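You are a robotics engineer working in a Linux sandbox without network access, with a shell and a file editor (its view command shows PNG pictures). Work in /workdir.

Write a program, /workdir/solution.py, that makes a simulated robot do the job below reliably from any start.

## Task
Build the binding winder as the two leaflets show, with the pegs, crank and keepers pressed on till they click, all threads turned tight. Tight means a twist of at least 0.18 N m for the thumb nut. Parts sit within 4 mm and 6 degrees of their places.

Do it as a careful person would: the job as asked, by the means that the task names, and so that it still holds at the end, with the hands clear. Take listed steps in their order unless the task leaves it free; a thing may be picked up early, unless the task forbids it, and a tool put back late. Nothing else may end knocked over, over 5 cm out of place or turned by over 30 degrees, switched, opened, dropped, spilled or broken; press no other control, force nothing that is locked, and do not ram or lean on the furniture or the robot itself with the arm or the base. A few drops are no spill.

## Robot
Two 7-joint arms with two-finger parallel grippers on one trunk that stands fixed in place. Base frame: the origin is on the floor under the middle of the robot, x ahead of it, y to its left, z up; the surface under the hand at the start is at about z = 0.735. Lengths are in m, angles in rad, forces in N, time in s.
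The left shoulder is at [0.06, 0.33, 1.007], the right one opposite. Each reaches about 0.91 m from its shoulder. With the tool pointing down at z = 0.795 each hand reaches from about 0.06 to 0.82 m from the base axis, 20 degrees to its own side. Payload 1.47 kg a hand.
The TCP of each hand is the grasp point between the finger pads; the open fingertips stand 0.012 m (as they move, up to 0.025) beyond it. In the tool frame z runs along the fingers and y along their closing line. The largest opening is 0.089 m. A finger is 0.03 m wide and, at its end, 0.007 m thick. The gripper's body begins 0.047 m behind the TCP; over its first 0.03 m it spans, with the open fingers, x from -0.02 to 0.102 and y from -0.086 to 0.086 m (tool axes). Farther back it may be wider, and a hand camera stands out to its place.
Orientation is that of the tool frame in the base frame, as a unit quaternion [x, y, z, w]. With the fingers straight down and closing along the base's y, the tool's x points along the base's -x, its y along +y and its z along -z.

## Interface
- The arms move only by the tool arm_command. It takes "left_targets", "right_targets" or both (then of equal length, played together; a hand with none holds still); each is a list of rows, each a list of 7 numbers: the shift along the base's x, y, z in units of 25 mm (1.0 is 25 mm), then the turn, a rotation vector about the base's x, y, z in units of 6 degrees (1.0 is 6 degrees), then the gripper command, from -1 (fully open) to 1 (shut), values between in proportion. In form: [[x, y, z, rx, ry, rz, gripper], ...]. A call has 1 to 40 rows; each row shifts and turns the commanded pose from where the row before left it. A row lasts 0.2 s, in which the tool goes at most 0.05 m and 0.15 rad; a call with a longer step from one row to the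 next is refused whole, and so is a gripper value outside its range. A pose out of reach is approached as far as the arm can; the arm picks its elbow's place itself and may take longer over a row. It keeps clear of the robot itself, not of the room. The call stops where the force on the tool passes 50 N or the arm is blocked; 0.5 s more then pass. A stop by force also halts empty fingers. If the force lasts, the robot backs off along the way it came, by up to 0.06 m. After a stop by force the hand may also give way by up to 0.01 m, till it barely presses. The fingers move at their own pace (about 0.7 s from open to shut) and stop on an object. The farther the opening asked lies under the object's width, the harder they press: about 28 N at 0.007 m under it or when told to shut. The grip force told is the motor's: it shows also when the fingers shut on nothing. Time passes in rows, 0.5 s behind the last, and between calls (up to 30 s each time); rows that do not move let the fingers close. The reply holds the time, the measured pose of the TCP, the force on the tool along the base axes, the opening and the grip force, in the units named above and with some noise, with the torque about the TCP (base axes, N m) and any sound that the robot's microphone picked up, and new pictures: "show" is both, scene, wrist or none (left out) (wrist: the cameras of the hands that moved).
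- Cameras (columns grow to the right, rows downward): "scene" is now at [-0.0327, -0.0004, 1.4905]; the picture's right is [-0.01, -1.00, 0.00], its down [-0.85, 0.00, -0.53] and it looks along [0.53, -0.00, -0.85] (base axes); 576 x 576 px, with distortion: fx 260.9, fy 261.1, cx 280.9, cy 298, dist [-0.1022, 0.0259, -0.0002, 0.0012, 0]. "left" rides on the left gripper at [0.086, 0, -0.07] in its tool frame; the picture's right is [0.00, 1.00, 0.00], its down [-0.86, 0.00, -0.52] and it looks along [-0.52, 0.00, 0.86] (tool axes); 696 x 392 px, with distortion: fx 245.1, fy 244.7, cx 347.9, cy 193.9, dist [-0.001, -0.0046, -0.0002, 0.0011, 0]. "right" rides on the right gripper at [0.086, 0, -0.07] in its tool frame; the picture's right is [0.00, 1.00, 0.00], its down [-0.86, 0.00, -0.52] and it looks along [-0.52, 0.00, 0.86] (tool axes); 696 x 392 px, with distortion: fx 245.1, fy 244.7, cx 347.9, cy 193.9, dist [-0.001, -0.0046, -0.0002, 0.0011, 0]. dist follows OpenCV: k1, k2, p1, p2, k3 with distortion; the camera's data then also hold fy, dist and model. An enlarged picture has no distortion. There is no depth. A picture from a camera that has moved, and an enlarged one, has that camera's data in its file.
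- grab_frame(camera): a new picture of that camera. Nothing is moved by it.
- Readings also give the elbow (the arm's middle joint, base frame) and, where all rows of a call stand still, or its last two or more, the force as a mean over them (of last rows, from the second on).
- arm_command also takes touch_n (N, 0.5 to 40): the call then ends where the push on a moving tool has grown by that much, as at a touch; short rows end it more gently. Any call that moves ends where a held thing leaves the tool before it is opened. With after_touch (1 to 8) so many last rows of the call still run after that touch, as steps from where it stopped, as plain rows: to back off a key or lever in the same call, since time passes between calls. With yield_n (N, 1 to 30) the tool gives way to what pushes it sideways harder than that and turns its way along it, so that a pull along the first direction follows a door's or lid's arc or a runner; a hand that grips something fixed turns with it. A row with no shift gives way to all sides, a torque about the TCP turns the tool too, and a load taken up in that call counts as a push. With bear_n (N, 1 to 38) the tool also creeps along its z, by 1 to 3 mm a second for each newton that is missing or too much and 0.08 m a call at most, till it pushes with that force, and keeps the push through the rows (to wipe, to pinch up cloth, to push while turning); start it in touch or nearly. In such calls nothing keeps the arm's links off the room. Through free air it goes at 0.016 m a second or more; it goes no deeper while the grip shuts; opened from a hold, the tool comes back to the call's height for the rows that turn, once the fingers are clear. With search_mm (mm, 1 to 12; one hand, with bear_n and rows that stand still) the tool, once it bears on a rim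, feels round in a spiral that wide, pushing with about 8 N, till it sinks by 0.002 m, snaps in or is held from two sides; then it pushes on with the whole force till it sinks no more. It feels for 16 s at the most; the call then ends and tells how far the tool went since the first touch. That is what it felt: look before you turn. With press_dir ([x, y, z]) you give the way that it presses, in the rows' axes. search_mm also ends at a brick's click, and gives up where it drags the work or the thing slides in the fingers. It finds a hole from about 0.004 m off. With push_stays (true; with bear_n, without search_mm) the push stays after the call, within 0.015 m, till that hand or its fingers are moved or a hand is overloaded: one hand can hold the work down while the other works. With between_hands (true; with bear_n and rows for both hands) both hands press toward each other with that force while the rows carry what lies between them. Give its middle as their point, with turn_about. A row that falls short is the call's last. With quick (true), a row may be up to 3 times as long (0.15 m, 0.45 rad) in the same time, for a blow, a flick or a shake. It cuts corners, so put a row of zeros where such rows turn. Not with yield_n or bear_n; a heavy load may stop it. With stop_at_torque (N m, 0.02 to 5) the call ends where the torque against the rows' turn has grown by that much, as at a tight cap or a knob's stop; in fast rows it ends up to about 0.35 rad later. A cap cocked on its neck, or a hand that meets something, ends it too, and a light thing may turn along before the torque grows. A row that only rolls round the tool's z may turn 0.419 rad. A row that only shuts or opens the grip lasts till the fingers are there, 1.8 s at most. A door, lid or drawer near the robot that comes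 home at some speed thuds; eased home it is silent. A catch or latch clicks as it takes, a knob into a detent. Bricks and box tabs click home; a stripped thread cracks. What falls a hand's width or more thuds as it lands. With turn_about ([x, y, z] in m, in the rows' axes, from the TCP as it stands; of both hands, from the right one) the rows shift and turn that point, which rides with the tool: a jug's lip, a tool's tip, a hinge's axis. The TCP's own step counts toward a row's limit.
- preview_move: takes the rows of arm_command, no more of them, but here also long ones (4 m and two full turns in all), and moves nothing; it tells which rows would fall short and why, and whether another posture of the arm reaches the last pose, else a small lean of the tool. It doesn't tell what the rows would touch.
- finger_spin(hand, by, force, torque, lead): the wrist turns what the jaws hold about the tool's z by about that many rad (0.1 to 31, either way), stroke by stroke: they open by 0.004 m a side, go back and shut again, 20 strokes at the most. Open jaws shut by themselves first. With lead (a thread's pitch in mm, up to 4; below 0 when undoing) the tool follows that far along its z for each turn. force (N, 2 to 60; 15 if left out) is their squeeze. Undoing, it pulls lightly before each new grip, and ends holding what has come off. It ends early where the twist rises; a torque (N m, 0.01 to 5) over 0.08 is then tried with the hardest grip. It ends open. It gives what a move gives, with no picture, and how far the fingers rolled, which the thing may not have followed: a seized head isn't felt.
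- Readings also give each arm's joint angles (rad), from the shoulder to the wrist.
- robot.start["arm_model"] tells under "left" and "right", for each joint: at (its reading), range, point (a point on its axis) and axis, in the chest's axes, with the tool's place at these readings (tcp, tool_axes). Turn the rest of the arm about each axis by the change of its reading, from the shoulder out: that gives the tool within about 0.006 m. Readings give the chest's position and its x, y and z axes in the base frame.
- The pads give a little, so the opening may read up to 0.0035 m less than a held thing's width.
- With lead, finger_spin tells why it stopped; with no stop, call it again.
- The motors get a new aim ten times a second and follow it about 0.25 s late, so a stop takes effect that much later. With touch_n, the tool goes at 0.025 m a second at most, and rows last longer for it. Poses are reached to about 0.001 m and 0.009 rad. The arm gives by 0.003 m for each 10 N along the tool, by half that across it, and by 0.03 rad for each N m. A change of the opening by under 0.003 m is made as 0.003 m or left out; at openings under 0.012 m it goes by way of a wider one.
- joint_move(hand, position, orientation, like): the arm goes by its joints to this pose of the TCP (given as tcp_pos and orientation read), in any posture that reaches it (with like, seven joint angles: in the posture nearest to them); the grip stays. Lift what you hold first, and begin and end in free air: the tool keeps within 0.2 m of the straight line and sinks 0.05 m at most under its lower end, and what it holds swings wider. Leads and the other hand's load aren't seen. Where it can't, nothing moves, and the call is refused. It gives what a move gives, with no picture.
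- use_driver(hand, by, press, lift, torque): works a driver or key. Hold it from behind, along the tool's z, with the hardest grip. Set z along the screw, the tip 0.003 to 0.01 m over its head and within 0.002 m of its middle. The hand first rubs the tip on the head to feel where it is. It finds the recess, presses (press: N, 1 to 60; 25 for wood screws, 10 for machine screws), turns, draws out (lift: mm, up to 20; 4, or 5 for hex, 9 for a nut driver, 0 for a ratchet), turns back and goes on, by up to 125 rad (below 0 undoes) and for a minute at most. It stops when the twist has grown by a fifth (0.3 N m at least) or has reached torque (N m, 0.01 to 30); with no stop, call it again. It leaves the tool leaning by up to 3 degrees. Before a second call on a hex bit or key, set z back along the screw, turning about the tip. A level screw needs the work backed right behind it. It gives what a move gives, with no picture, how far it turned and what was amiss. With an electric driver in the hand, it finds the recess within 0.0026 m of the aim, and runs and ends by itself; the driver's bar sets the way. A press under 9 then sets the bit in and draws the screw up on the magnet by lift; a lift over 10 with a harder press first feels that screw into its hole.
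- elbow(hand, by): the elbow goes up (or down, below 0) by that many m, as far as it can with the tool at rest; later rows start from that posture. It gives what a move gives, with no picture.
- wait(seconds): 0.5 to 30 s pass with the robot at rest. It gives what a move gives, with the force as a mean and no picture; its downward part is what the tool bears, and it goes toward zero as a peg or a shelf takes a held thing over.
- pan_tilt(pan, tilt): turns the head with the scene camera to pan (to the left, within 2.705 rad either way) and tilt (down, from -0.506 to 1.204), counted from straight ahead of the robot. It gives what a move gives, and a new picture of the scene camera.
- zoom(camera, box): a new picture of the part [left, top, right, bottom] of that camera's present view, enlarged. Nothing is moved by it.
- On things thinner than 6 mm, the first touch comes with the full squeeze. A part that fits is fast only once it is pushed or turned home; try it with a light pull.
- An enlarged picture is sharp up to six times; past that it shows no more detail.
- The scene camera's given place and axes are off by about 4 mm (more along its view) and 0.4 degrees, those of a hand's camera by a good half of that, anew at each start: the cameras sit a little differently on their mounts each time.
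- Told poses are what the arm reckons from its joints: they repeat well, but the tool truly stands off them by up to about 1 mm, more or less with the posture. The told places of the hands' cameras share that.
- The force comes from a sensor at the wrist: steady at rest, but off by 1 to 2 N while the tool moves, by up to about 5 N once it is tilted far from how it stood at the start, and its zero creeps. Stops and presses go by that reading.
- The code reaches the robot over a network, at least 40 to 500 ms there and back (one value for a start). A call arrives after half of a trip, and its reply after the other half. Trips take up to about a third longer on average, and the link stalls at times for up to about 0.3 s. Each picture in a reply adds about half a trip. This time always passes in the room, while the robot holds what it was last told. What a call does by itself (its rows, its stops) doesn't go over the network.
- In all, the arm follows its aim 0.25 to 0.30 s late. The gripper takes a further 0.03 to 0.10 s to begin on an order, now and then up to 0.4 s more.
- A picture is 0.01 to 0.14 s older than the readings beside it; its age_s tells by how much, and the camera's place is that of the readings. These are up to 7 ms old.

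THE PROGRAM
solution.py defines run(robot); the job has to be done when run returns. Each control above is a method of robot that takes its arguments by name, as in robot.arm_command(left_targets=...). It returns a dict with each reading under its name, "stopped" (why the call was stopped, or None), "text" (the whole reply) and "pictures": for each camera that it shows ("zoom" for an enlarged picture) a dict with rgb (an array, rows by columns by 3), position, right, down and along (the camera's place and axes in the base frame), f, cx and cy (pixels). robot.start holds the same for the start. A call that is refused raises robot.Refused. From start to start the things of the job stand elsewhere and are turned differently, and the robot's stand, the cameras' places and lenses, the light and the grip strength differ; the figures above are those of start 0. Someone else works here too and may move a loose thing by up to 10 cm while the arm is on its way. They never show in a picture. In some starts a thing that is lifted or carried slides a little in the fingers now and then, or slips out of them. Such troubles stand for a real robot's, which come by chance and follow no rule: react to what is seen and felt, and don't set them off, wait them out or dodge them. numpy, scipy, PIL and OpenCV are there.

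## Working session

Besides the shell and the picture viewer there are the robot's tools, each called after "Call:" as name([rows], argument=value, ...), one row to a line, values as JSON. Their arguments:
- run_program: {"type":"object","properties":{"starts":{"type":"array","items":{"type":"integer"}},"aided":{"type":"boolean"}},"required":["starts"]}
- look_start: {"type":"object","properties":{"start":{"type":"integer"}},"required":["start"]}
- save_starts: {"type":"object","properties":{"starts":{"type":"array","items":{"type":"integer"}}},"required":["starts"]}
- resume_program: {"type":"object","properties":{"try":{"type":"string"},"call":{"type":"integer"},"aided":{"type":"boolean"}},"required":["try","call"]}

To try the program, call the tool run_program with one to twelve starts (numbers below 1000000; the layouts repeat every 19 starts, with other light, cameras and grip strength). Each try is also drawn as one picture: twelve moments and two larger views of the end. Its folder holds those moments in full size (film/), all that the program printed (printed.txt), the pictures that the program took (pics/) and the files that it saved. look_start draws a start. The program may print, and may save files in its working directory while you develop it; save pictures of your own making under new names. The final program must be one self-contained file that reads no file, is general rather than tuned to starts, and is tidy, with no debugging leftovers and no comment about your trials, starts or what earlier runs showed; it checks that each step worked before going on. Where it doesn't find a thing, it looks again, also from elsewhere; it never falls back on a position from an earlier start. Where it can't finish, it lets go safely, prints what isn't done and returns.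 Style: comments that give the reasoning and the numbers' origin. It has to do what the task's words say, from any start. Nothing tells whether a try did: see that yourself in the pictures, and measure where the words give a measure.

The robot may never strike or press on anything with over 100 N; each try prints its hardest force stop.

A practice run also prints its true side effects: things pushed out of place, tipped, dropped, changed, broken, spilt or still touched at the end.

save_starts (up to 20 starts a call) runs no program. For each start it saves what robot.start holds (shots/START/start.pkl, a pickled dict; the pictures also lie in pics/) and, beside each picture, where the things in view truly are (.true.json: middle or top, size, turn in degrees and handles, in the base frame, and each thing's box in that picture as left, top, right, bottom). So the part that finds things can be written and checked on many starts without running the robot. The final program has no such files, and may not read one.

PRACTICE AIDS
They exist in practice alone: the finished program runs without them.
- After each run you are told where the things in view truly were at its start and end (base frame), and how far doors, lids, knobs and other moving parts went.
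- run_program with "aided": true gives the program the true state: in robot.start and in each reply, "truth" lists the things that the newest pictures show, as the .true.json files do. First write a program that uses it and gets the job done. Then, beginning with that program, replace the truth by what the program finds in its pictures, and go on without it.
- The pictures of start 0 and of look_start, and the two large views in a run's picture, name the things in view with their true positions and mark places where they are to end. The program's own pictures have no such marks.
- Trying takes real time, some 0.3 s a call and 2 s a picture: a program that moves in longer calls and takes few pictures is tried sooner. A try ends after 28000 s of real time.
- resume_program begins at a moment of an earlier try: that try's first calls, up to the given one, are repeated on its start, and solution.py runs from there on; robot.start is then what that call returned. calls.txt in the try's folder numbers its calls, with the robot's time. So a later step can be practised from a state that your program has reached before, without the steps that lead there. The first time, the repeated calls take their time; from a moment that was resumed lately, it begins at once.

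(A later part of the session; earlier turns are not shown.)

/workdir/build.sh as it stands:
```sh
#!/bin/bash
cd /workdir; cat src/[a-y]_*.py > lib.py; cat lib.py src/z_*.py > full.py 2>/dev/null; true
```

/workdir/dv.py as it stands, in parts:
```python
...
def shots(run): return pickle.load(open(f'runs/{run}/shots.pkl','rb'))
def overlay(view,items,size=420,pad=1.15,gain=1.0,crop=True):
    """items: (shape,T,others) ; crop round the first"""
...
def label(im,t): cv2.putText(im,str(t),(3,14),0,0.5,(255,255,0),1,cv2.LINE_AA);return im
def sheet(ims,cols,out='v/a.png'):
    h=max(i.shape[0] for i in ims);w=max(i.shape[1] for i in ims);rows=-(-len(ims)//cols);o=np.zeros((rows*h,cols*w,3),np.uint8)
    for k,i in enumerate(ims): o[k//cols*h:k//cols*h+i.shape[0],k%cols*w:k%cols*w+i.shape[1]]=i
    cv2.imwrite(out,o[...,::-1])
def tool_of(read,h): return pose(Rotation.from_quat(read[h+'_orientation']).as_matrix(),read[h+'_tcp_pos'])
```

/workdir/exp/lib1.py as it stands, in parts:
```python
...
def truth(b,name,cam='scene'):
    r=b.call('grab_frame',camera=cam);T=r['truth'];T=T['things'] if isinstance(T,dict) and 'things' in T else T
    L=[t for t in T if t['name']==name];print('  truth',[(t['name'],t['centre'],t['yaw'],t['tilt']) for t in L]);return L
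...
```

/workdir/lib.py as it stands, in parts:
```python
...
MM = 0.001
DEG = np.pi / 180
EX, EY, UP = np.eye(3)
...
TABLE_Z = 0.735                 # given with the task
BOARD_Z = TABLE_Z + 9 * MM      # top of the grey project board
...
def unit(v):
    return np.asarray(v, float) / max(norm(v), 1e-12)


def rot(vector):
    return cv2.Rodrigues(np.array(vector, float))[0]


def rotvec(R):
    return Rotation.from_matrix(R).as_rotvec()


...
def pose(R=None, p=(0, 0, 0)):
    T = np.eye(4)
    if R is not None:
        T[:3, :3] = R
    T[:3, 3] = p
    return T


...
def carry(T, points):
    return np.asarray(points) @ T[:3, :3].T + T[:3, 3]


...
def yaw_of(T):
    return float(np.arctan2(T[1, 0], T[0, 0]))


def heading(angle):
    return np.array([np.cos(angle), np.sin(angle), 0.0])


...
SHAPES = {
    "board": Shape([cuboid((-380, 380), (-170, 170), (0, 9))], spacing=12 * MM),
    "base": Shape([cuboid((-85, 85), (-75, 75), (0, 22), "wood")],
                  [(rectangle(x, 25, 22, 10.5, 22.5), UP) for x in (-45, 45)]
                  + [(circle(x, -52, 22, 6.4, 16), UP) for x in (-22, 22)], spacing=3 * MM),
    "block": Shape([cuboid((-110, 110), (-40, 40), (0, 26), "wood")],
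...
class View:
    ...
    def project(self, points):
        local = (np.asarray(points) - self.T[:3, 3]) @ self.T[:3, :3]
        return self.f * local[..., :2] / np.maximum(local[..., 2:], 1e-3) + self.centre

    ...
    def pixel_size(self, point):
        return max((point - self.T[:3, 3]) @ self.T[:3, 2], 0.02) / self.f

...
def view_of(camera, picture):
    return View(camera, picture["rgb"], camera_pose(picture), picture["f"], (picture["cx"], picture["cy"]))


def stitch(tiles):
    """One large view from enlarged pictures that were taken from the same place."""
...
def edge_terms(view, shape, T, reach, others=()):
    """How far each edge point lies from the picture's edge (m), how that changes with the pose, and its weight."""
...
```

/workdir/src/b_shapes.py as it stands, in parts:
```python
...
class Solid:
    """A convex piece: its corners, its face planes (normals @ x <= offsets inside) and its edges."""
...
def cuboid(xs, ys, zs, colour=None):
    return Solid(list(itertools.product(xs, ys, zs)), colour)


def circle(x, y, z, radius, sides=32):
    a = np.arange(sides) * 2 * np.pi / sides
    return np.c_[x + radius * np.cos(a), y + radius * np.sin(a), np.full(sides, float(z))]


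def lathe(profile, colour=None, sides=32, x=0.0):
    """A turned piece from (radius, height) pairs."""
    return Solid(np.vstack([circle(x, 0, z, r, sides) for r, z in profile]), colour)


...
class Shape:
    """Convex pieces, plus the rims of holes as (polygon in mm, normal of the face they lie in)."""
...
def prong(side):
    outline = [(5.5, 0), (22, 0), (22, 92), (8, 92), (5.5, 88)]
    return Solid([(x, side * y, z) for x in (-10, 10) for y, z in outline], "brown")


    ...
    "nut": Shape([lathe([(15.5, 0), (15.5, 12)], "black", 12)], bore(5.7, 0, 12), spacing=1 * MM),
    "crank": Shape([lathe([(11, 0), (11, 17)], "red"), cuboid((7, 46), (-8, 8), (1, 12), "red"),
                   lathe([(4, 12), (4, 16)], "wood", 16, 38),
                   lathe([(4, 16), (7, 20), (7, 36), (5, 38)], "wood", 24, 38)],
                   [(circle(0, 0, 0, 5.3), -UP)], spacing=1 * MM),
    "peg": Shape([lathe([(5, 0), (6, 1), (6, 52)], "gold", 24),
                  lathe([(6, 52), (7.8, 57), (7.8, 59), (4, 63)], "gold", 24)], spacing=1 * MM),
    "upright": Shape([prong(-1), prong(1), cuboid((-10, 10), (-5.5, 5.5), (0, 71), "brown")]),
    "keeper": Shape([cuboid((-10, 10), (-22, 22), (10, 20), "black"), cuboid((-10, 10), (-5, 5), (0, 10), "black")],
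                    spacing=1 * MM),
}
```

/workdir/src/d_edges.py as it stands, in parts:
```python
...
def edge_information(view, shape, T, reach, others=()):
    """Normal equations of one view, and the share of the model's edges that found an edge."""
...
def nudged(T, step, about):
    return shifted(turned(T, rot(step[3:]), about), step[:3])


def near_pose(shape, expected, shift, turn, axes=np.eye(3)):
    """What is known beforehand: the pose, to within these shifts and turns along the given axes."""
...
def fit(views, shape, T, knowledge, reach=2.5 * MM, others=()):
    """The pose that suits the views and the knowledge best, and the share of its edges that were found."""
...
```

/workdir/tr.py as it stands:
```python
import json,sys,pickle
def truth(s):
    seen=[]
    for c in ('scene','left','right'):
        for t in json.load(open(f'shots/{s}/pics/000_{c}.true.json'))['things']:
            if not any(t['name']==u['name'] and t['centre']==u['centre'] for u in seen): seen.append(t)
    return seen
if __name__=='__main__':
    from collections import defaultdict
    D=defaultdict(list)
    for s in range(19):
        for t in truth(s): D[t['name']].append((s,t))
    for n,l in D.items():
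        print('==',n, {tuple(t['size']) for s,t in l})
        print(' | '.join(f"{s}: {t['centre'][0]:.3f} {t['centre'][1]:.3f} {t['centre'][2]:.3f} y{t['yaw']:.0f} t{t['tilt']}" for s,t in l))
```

View /workdir/v/a.png

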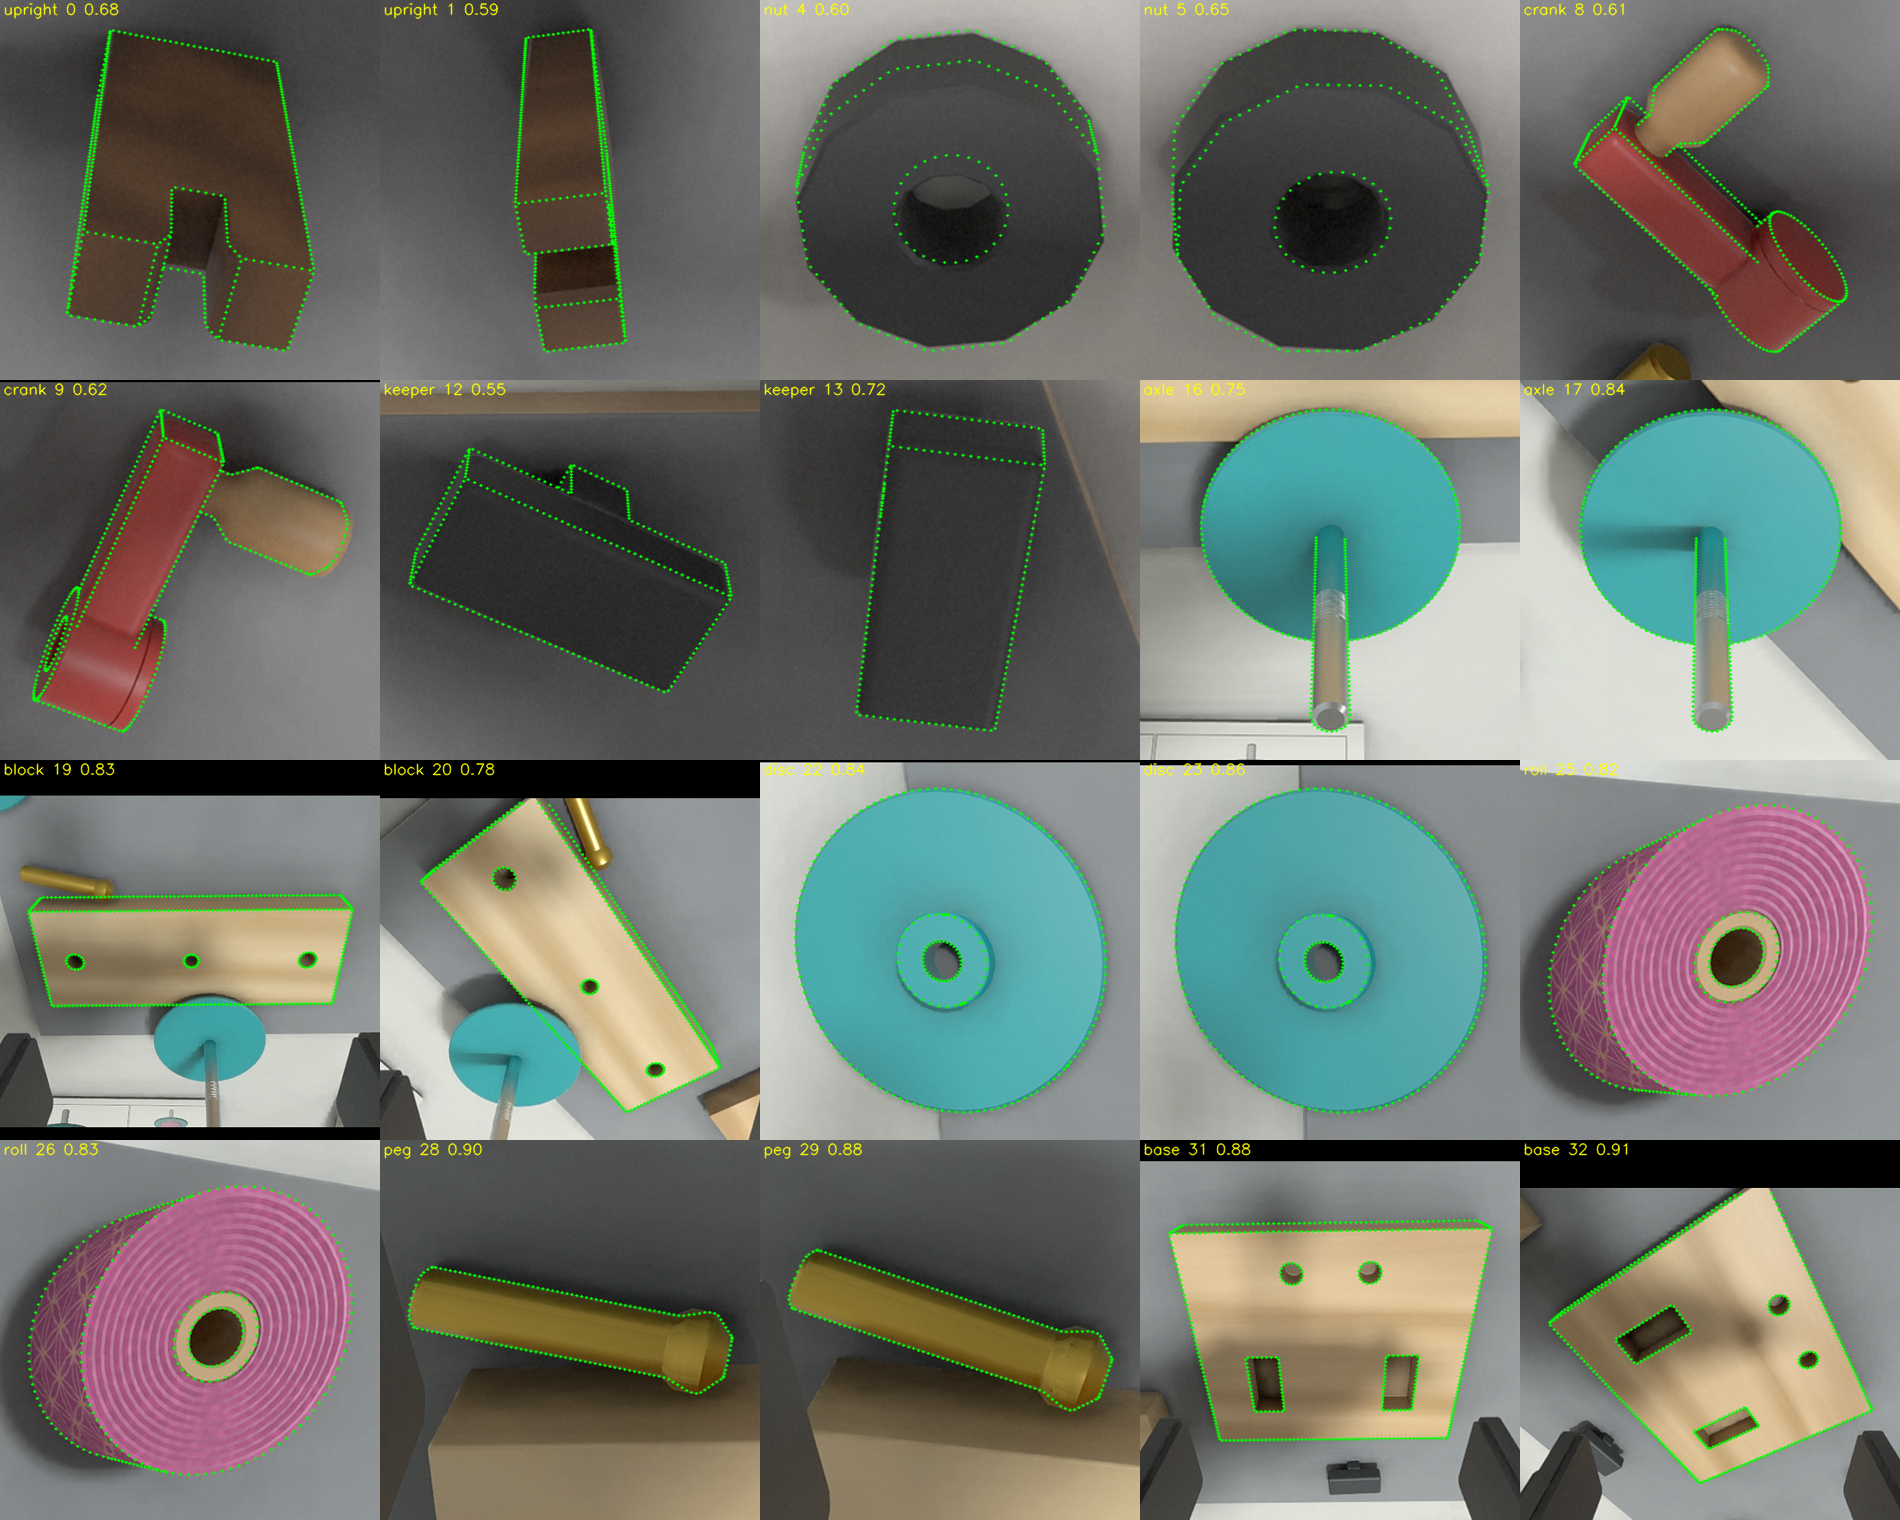

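```bash
cd /workdir; cat >> src/d_edges.py <<'EOF'


def calibrate(views, things, shift, turn):
    """The error of a camera's mount, from things given as (shape, pose, knowledge) that its views show.

    Returns the correction in the camera's axes, the things' poses and the share of edges that were found.
    """
    error, poses, size = np.zeros(6), [T for _, T, _ in things], 6 + 6 * len(things)
    finest = max(0.35 * MM, views[0].pixel_size(poses[0][:3, 3]))
    for stage in [*np.geomspace(2 * shift, finest, 12), finest, finest]:
        matrix, pull, shares = np.zeros((size, size)), np.zeros(size), []
        matrix[:6, :6] = np.diag(1 / np.repeat([shift, turn], 3) ** 2)
        pull[:6] = -matrix[:6, :6] @ error
        for k, ((shape, _, knowledge), T) in enumerate(zip(things, poses)):
            own = np.eye(6, size, 6 + 6 * k)
            terms = [(own, *knowledge(T))]
            for view in views:
                view.T = view.told @ pose(rot(error[3:]), error[:3])
                # To the picture, a move of the camera is the opposite move of the thing.
                R, lever = view.T[:3, :3], carry(T, shape.centre) - view.T[:3, 3]
                both = own.copy()
                both[:, :6] = -np.block([[R, np.cross(R.T, lever).T], [np.zeros((3, 3)), R]])
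                *equations, share = edge_information(view, shape, T, stage)
                terms.append((both, *equations))
                shares.append(share)
            matrix += sum(J.T @ m @ J for J, m, _ in terms)
            pull += sum(J.T @ p for J, _, p in terms)
        step = np.linalg.solve(matrix, pull).reshape(-1, 6)
        error += step[0]
        poses = [nudged(T, s, carry(T, shape.centre)) for (shape, _, _), T, s in zip(things, poses, step[1:])]
    return pose(rot(error[3:]), error[:3]), poses, float(np.mean(shares))
EOF
bash build.sh; cat > t2.py <<'EOF'
from dv import *
MOUNT=pose(np.c_[[0,1,0],[-0.8566,0,-0.516],[-0.516,0,0.8566]],[0.0856,0,-0.0701])
sh=SHAPES['base']
for s in (21,23,24,27,28,30,31,34,35,37):
    S=[x for x in shots(f'012_start{s}') if x['cam']=='left'];t=[t for t in truth(s%19) if t['name']=='winder base'][0]
    for mode in(0,1):
        V=[view_of('left',x['pic']) for x in S]
        if mode:
            for v,x in zip(V,S): v.T=v.told=tool_of(x['read'],'left')@MOUNT
        T=pose(rot(UP*t['yaw']*DEG),[*t['centre'][:2],BOARD_Z])
        C,(T2,),q=calibrate(V[:3],[(sh,T,near_pose(sh,T,[.01,.01,.0002],[.002,.002,.1]))],2.5*MM,0.3*DEG)
        o=[]
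        for v in V:
            v.T=v.told@C;T3,q3=fit([v],sh,T2,near_pose(sh,T2,.01,[.002,.002,.1]),1.5*MM);o.append((T3[:3,3]-T2[:3,3])*1000)
        print(s,mode,round(q,2),C[:3,3]*1000,rotvec(C[:3,:3])/DEG,'| base',(T2[:3,3]-T[:3,3])[:2]*1000,'| views',*np.round(o,1))
EOF
python3 t2.py
```

```text
21 0 0.85 [-0.07  2.77  1.39] [ 0.14 -0.09 -0.06] | base [ 0.19 -1.24] | views [ 0.  -0.1 -0.1] [ 0.1 -0.   0.3] [-0.   0.  -0.1] [-0.1  0.  -0.3] [-0.9 -0.3  0.9]
21 1 0.85 [-0.38  2.83  1.52] [ 0.05 -0.07 -0.02] | base [ 0.25 -0.47] | views [ 0.   0.1 -0.1] [-0.1 -0.1  0.2] [ 0.1 -0.1 -0.1] [ 0.1  0.2 -0.1] [-0.6 -0.2  0.9]
23 0 0.94 [-0.34  0.7  -0.62] [ 0.03 -0.08 -0.03] | base [-0.04  0.2 ] | views [-0. -0. -0.] [ 0.   0.  -0.1] [-0.   0.   0.1] [ 0.1 -0.2 -0.3] [ 0.  -0.2 -1.4]
23 1 0.93 [-0.29  0.83 -0.63] [-0.04 -0.12 -0.02] | base [-0.72  0.14] | views [-0.2 -0.   0.1] [ 0.1 -0.1 -0.1] [0.1 0.2 0. ] [ 0.1 -0.  -0.3] [ 0.3 -0.5 -0.6]
24 0 0.92 [ 0.59  3.17 -0.67] [0.23 0.2  0.11] | base [ 0.23 -0.57] | views [-0.1  0.   0. ] [ 0.  -0.1 -0.1] [0.  0.1 0.2] [ 0.   0.  -0.1] [ 0.3 -0.  -0.3]
24 1 0.93 [ 0.81  3.16 -0.72] [0.1  0.21 0.11] | base [-0.7   0.48] | views [ 0. -0.  0.] [0.  0.  0.1] [-0.  -0.  -0.2] [ 0.  -0.  -0.2] [-0.1 -0.7 -0.9]
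27 0 0.9 [ 1.15  1.11 -2.42] [-0.01  0.04 -0.  ] | base [0.69 0.35] | views [-0.1  0.   0.1] [ 0.2 -0.2  0.1] [ 0.1  0.2 -0.2] [ 0.1 -0.1 -0.4] [-0.1 -0.1 -0.7]
27 1 0.9 [ 1.08  1.46 -2.7 ] [-0.04  0.03 -0.01] | base [0.1  0.41] | views [-0.1 -0.  -0.2] [ 0.1 -0.1  0.1] [ 0.1  0.1 -0. ] [ 0.2 -0.   0.1] [-0.3 -0.1 -0.7]
28 0 0.89 [-2.09  1.63  1.5 ] [ 0.01 -0.14 -0.04] | base [-1.55 -0.52] | views [-0.  -0.1 -0.2] [ 0.2 -0.   0.4] [-0.   0.1 -0.3] [-0.1 -0.1 -0.3] [ 0.1  0.6 -0.8]
28 1 0.89 [-2.05  1.85  1.51] [-0.05 -0.13 -0.06] | base [-0.32 -0.65] | views [-0.2 -0.1 -0. ] [ 0.2 -0.2  0.2] [ 0.1  0.2 -0.2] [-0.2  0.4 -0.4] [-0.   1.  -0.7]
30 0 0.91 [-0.11 -1.76 -0.44] [ 0.01 -0.17 -0.1 ] | base [-0.23  0.35] | views [0. 0. 0.] [ 0. -0.  0.] [ 0.  -0.  -0.1] [ 0.3  0.1 -0.3] [ 0.4 -0.2 -0.5]
30 1 0.91 [-0.29 -1.69 -0.51] [-0.07 -0.14 -0.09] | base [0.08 0.37] | views [-0.   0.1  0.1] [ 0.  -0.1  0.2] [ 0.1  0.  -0.2] [ 0.3 -0.2 -0.4] [ 0.8 -0.3 -0.4]
31 0 0.87 [-0.2   0.06 -0.17] [0.25 0.02 0.02] | base [-0.22  1.15] | views [-0.  -0.1 -0.2] [ 0.1 -0.   0.1] [-0.   0.1 -0.1] [ 0.2  0.1 -0.1] [-0.3 -0.1 -0.4]
31 1 0.86 [-0.22 -0.14 -0.23] [ 0.18  0.02 -0.01] | base [0.52 0.34] | views [-0.2 -0.  -0.1] [ 0.2 -0.2  0.1] [ 0.1  0.2 -0.1] [ 0.2 -0.1 -0.2] [-0.1 -0.3 -0. ]
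34 0 0.89 [-0.26  2.95 -0.14] [0.13 0.06 0.04] | base [-0.77 -0.75] | views [-0.  -0.1 -0.1] [0. 0. 0.] [-0.  0. -0.] [-0.2  0.3 -0.1] [ 0.2  0.7 -0.5]
34 1 0.88 [-0.12  3.09 -0.21] [0.09 0.01 0.  ] | base [-0.51 -0.07] | views [-0.1 -0.  -0. ] [ 0.1 -0.1  0. ] [ 0.1  0.2 -0.1] [ 0.2 -0.1 -0.1] [ 0.3  0.4 -0.3]
35 0 0.85 [ 1.18  2.05 -4.62] [ 0.18  0.04 -0.  ] | base [ 1.48 -0.39] | views [-0.2  0.1  0.1] [ 0.  -0.2  0. ] [ 0.4  0.2 -0.4] [ 0.6  0.1 -0.4] [-0.1  0.1 -0.2]
35 1 0.86 [ 1.08  2.03 -4.7 ] [ 0.09  0.05 -0.  ] | base [-0.03 -0.35] | views [-0.   0.1  0.1] [-0.  -0.1  0.1] [ 0.3  0.1 -0.4] [ 0.8  0.3 -0.4] [ 0.6 -0.1 -0.2]
37 0 0.94 [-2.34  0.18  0.82] [0.13 0.05 0.08] | base [ 0.15 -0.67] | views [ 0. -0. -0.] [0. 0. 0.] [-0.   0.  -0.1] [ 0.1  0.3 -0.1] [-0.2 -0.4 -0.3]
37 1 0.94 [-2.5   0.24  0.74] [0.07 0.06 0.1 ] | base [-0.35 -0.51] | views [0.  0.1 0.1] [-0.1  0.  -0. ] [ 0.1 -0.  -0.1] [ 0.  -0.1 -0.2] [ 0.2 -0.4  0.3]
```

```bash
cd /workdir
cat >> dv.py <<'EOF'
MOUNT=pose(np.c_[[0,1,0],unit([-0.8566,0,-0.516]),unit([-0.516,0,0.8566])],[0.0856,0,-0.0701])
def wview(x,C=np.eye(4)):
    v=view_of(x['cam'],x['pic']);v.told=tool_of(x['read'],x['cam'])@MOUNT;v.T=v.told@C;return v
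EOF
cat > t3.py <<'EOF'
from dv import *
S=shots('003_start0');res=pickle.load(open('res0.pkl','rb'))
groups={'upright':range(0,4),'nut':range(4,8),'crank':range(8,12),'keeper':range(12,16),'axle':range(16,19),'block':range(19,22),'disc':range(22,25),'roll':range(25,28),'peg':range(28,31),'base':range(31,34)}
def flat(T,z): return pose(rot(UP*yaw_of(T)),[T[0,3],T[1,3],z])
C={}
for cam,names,idx in(('left',['upright','nut','keeper'],[*range(8),*range(12,16)]),('right',['base','block','disc','roll'],range(19,34))):
    V=[wview(S[i]) for i in idx];th=[]
    for n in names:
        T=flat(res[n],0.735 if n=='nut' else 0.744);th.append((SHAPES[n],T,near_pose(SHAPES[n],T,[.01,.01,.0002],[.002,.002,1])))
    C[cam],P,q=calibrate(V,th,2.5*MM,0.3*DEG);print(cam,C[cam][:3,3]*1000,rotvec(C[cam][:3,:3])/DEG,q)
    res.update(zip(names,P))
pickle.dump((C,res),open('res1.pkl','wb'))
ims=[]
for name in('crank','keeper','nut'):
    sh=SHAPES[name];V=[wview(S[i],C[S[i]['cam']]) for i in groups[name]]
    T,q=fit(V,sh,res[name],near_pose(sh,res[name],0.003,0.02),2.5*MM);print(name,q,carry(T,sh.corners)[:,2].min())
    for v in V:
        T2,q=fit([v],sh,T,near_pose(sh,T,0.0004,0.003),0.7*MM)
        ims.append(label(overlay(v,[(sh,T2)],480,gain=1.8),f'{name} {q:.2f}'))
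sheet(ims,4)
EOF
python3 t3.py
```

```text
left [ 0.37  3.53 -6.69] [ 0.57 -0.5  -0.1 ] 0.23227901641490942
right [-0.4  -1.51 -1.8 ] [-0.27  0.32  0.07] 0.33467981262268776
crank 0.4919989620588374 0.7413597013086791
keeper 0.6265499510413899 0.7429748133479928
nut 0.7721992547208607 0.7344400004986955
```

View /workdir/v/a.png

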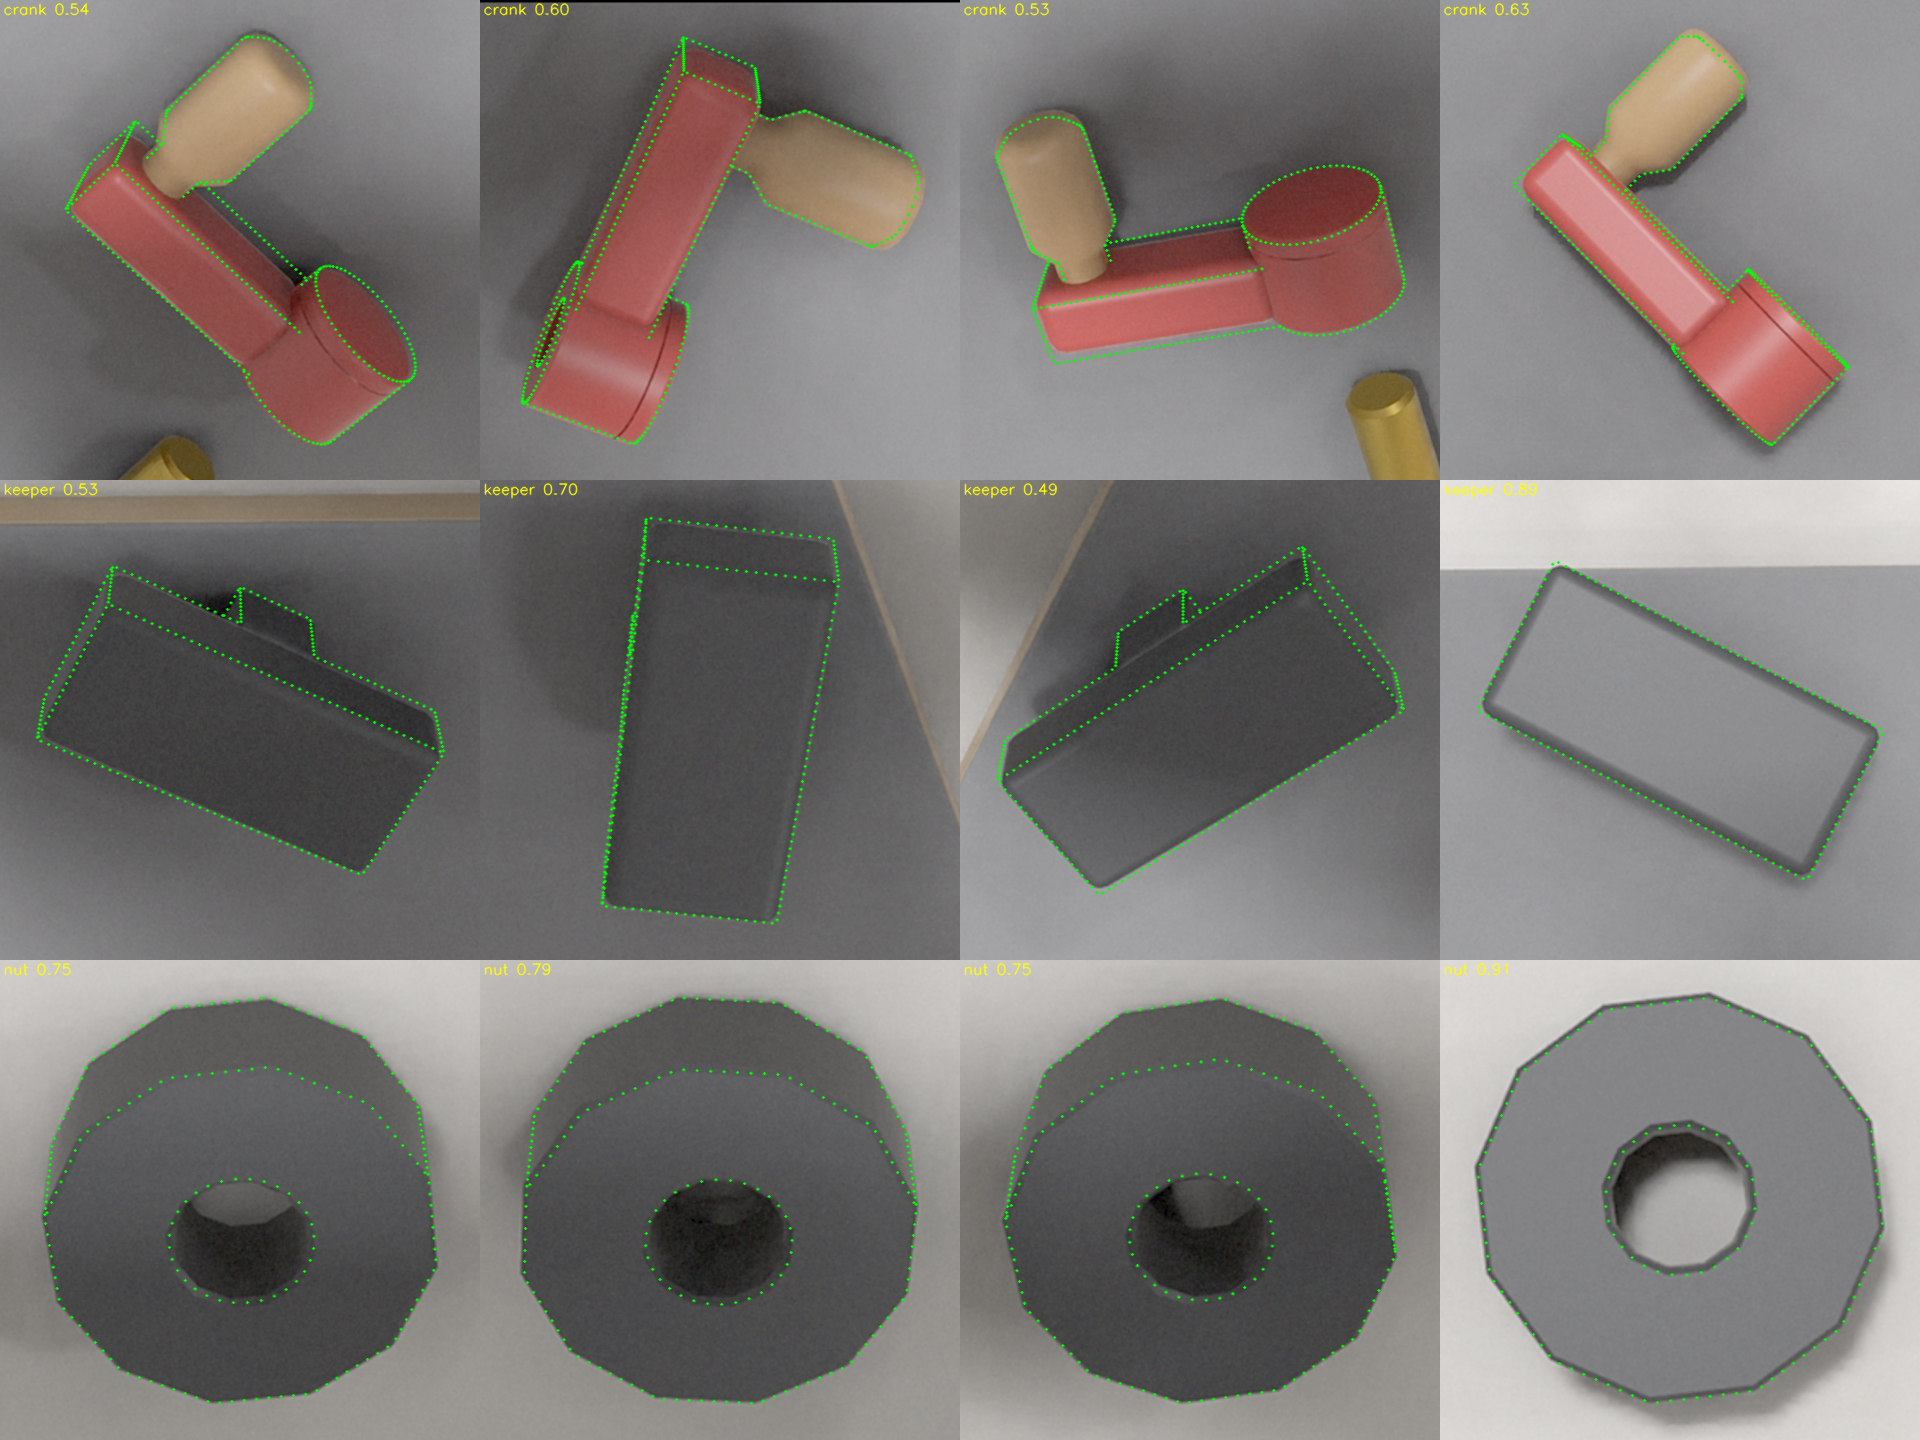

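```bash
cd /workdir; python3 - <<'EOF'
import re
s=open('src/b_shapes.py').read()
s=s.replace('''def circle(x, y''','''def rounded(xs, ys, zs, radius, colour=None):
    """A cuboid with rounded edges."""
    cores = itertools.product(*[(low + radius, high - radius) for low, high in (xs, ys, zs)])
    rays = [unit(d) * radius for d in itertools.product((-1, 0, 1), repeat=3) if any(d)]
    return Solid([core + ray for core in cores for ray in rays], colour)


def circle(x, y''')
open('src/b_shapes.py','w').write(s)
EOF
bash build.sh; cat > t4.py <<'EOF'
from dv import *
S=shots('003_start0');C,res=pickle.load(open('res1.pkl','rb'))
groups={'upright':range(0,4),'nut':range(4,8),'crank':range(8,12),'keeper':range(12,16),'axle':range(16,19),'block':range(19,22),'disc':range(22,25),'roll':range(25,28),'peg':range(28,31),'base':range(31,34)}
def mk(make):
    def f(p):
        Shape.cover_surface=lambda s,sp:None
        return make(*p)
    return f
M={'crank':(lambda w,z0,z1,xe,r,kx,kr,k0,k1,kt,k2,nr,hh:Shape([lathe([(11,0),(11,hh)]),rounded((7,xe),(-w,w),(z0,z1),r),lathe([(nr,z1-1),(nr,k0)],None,16,kx),lathe([(nr,k0),(kr,k1),(kr,k2),(kr-2,kt)],None,24,kx)],[(circle(0,0,0,5.3),-UP)],1*MM),[7,1.5,12.5,46,1.5,38,7,16,20,38.3,36,4,17]),
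'keeper':(lambda a,b,z,r,ta,tb:Shape([rounded((-a,a),(-b,b),(z,20),r),cuboid((-ta,ta),(-tb,tb),(0,z+1))],spacing=1*MM),[10,22,10,1.5,10,5]),
'peg':(lambda r,c,z1,z2,z3,R,rt,z4,r4:Shape([lathe([(r-c,0),(r,c),(r,z1)],None,24),lathe([(r,z1),(R,z2),(R,z3),(r4,z4),(rt,63)],None,24)],spacing=1*MM),[6,1,52,57,59,7.8,1,61.5,5.5]),
'upright':(lambda a,b,s,c,cz,f,h:Shape([Solid([(x,sd*y,z) for x in(-a,a) for y,z in[(s,0),(b,0),(b,h),(c,h),(s,cz)]]) for sd in(-1,1)]+[cuboid((-a,a),(-s,s),(0,f))]),[10,22,5.5,8,88,71,92])}
ims=[]
for name,(make,p) in M.items():
    make=mk(make);V=[wview(S[i],C[S[i]['cam']]) for i in groups[name]];p=np.array(p,float)
    sh=make(p);T,q=fit(V,sh,res[name],near_pose(sh,res[name],0.003,0.03),2.5*MM)
    def ev(p,out=None):
        sh=make(p);e=[]
        for v in V:
            T2=T
            for st in(0.8,0.5,0.5):
                m,g,_=edge_information(v,sh,T2,st*MM);a,b=near_pose(sh,T,0.0007,0.005)(T2);T2=nudged(T2,np.linalg.solve(m+a,g+b),carry(T2,sh.centre))
            e.append(edge_terms(v,sh,T2,0.4*MM)[2].mean())
            if out is not None: out.append(label(overlay(v,[(sh,T2)],400,gain=1.8),name))
        return np.mean(e)
    b=ev(p)
    for st in(0.6,0.6,0.3,0.3):
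        for k in range(len(p)):
            for d in(st,-st):
                p2=p.copy();p2[k]+=d
                try: e=ev(p2)
                except Exception: continue
                if e>b+0.001: b,p=e,p2;break
        sh=make(p);T,q=fit(V,sh,T,near_pose(sh,T,0.003,0.03),1*MM);b=ev(p)
    print(name,p,b,carry(T,sh.corners)[:,2].min());o=[];ev(p,o);ims+=o[:3]
sheet(ims,4)
EOF
time python3 t4.py
```

```text
crank [ 6.7  0.3 12.5 46.   2.7 38.   7.  15.7 19.4 38.6 36.6  4.  17. ] 0.7910801377604466 0.7422618029961788
keeper [10.  22.   9.1  1.5  9.7  5.3] 0.8402174328398815 0.7441567350685169
peg [ 6.   1.  50.5 55.2 59.   8.1  2.5 61.8  5.2] 0.9088755890175673 0.7439275931579805
upright [10.  22.   6.1  7.4 88.  71.  92. ] 0.7058155526637929 0.7437831922162903
real	0m8.437s
user	0m8.570s
sys	0m0.086s
```

View /workdir/v/a.png

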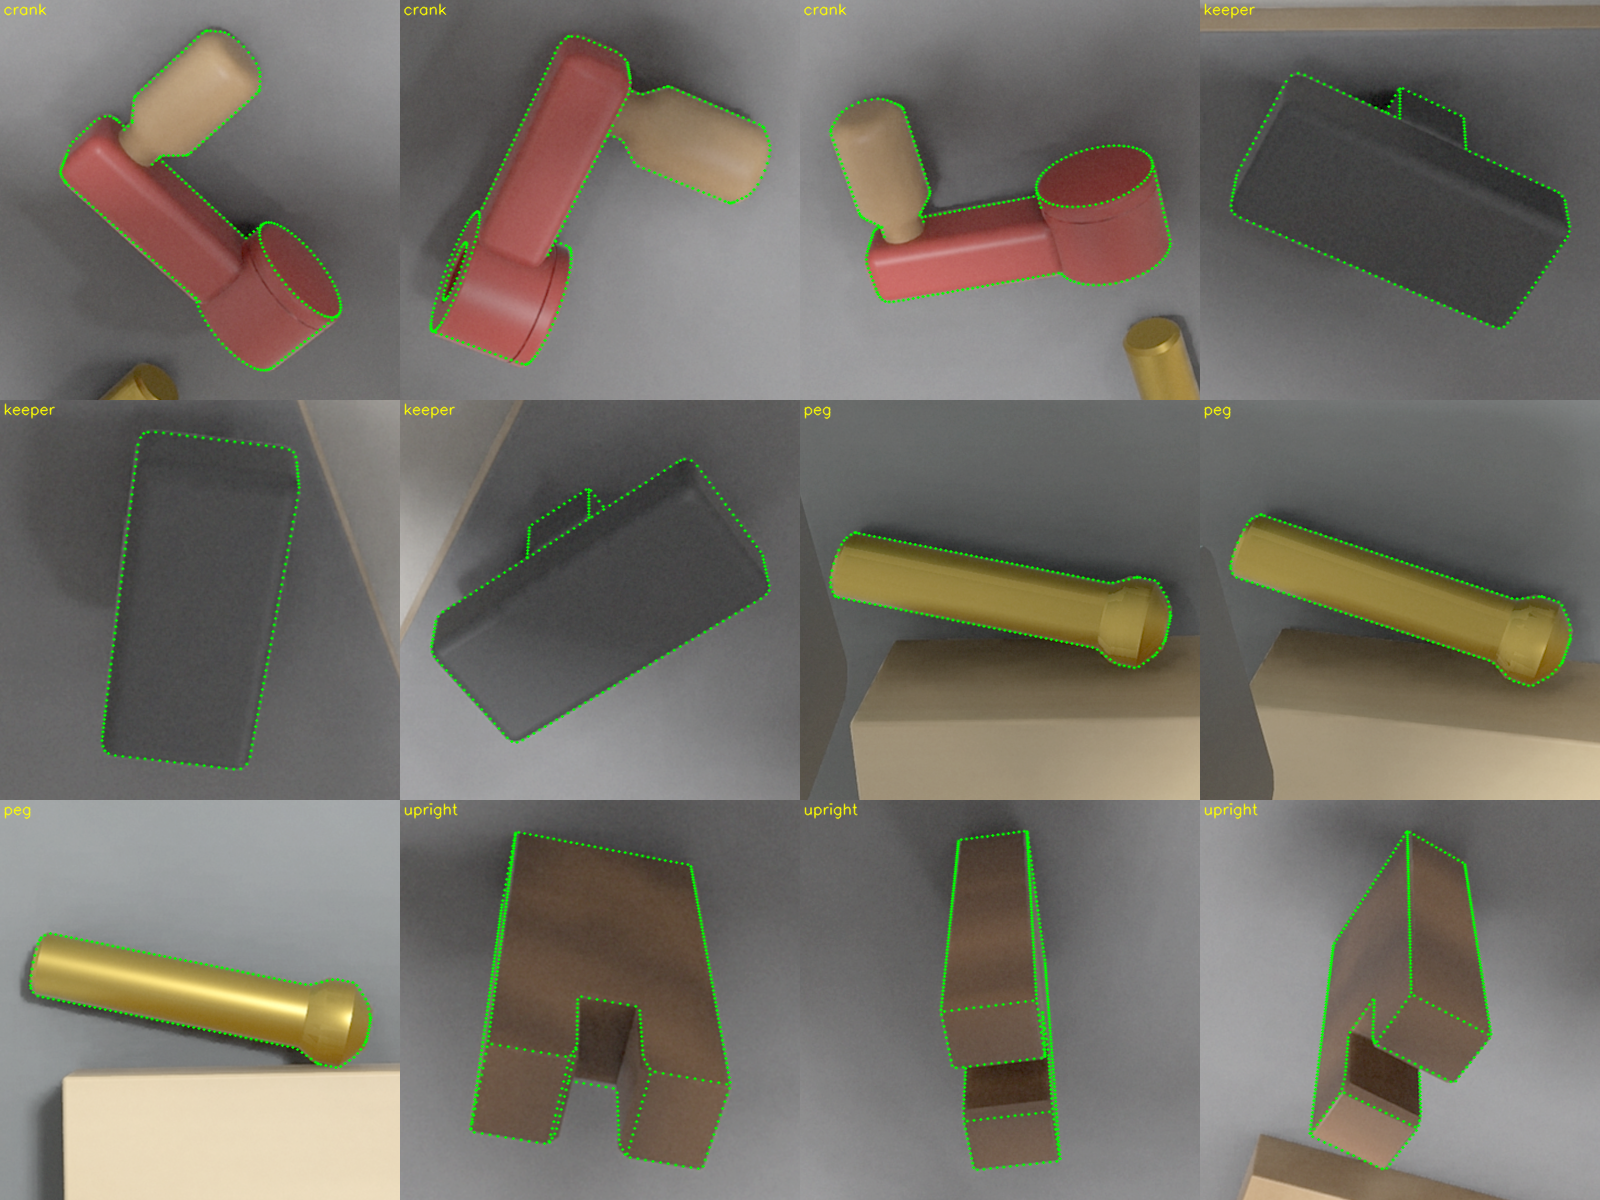

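```bash
cd /workdir; python3 - <<'EOF'
s=open('src/b_shapes.py').read()
s=s.replace("outline = [(5.5, 0), (22, 0), (22, 92), (8, 92), (5.5, 88)]","outline = [(5.8, 0), (22, 0), (22, 92), (7.6, 92), (5.8, 88)]")
s=s.replace('cuboid((-10, 10), (-5.5, 5.5), (0, 71), "brown")','cuboid((-10, 10), (-5.8, 5.8), (0, 71), "brown")')
s=s.replace('''cuboid((7, 46), (-8, 8), (1, 12), "red"),
                   lathe([(4, 12), (4, 16)], "wood", 16, 38),
                   lathe([(4, 16), (7, 20), (7, 36), (5, 38)], "wood", 24, 38)],''','''rounded((7, 46), (-7, 7), (0.5, 12.5), 2.5, "red"),
                    lathe([(4, 12), (4, 16)], "wood", 16, 38),
                    lathe([(4, 16), (7, 19.5), (7, 36.5), (5, 38.5)], "wood", 24, 38)],''')
s=s.replace('''[lathe([(5, 0), (6, 1), (6, 52)], "gold", 24),
                  lathe([(6, 52), (7.8, 57), (7.8, 59), (4, 63)], "gold", 24)]''','''[lathe([(5, 0), (6, 1), (6, 50.5)], "gold", 24),
                  lathe([(6, 50.5), (8, 55), (8, 59), (5.2, 61.8), (2.5, 63)], "gold", 24)]''')
s=s.replace('''[cuboid((-10, 10), (-22, 22), (10, 20), "black"), cuboid((-10, 10), (-5, 5), (0, 10), "black")],
                    spacing''','''[rounded((-10, 10), (-22, 22), (9.5, 20), 1.5, "black"),
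                     cuboid((-9.7, 9.7), (-5.3, 5.3), (0, 10), "black")], spacing''')
open('src/b_shapes.py','w').write(s)
EOF
bash build.sh; cat >> dv.py <<'EOF'
SURV=[('011',0),('011',1),('011',6),('011',7)]+[('012',s) for s in(21,23,24,27,28,29,30,31,33,34,35,37)]
def mosaic(r,s): return stitch([view_of('scene',x['pic']) for x in shots(f'{r}_start{s}') if x['tag']=='tile'])
def rect(v,O,ex,ey,w,h,res):
    g=np.stack(np.meshgrid(np.arange(int(w/res)),np.arange(int(h/res))),-1)*res
    return cv2.remap(v.rgb,v.project(O+g[...,:1]*ex+g[...,1:]*ey).astype(np.float32),None,cv2.INTER_LINEAR)
EOF
cat > t5.py <<'EOF'
from dv import *
ims=[]
for r,s in SURV[:1]+[SURV[2],SURV[-1]]:
    v=mosaic(r,s)
    for t in truth(s%19):
        if 'leaflet' in t['name']:
            w,d,h=t['size'];ex=heading(t['yaw']*DEG);back=heading(t['yaw']*DEG+np.pi/2);a=25*DEG
            up=UP*np.cos(a)+back*np.sin(a);O=np.array([*t['centre'][:2],TABLE_Z])-back*d/2-ex*0.25+up*0.33
            im=rect(v,O,ex,-up,0.5,0.36,0.001)
            for k in range(0,500,50): cv2.line(im,(k,0),(k,6),(255,0,0));cv2.line(im,(k,354),(k,360),(255,0,0))
            for k in range(30,360,50): cv2.line(im,(0,k),(8,k),(255,0,0));cv2.line(im,(492,k),(500,k),(255,0,0))
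            ims.append(label(im,f"{s} {t['name']}"))
for r,s in SURV[3:9]:
    v=mosaic(r,s);t=[t for t in truth(s%19) if 'board' in t['name']][0]
    ex=heading(t['yaw']*DEG);back=heading(t['yaw']*DEG+np.pi/2)
    ims.append(label(rect(v,np.array([*t['centre'][:2],TABLE_Z])-ex*0.75+back*0.7,ex,-back,1.5,1.08,0.003),s))
sheet(ims,3)
EOF
python3 t5.py
```

```text
(no output)
```

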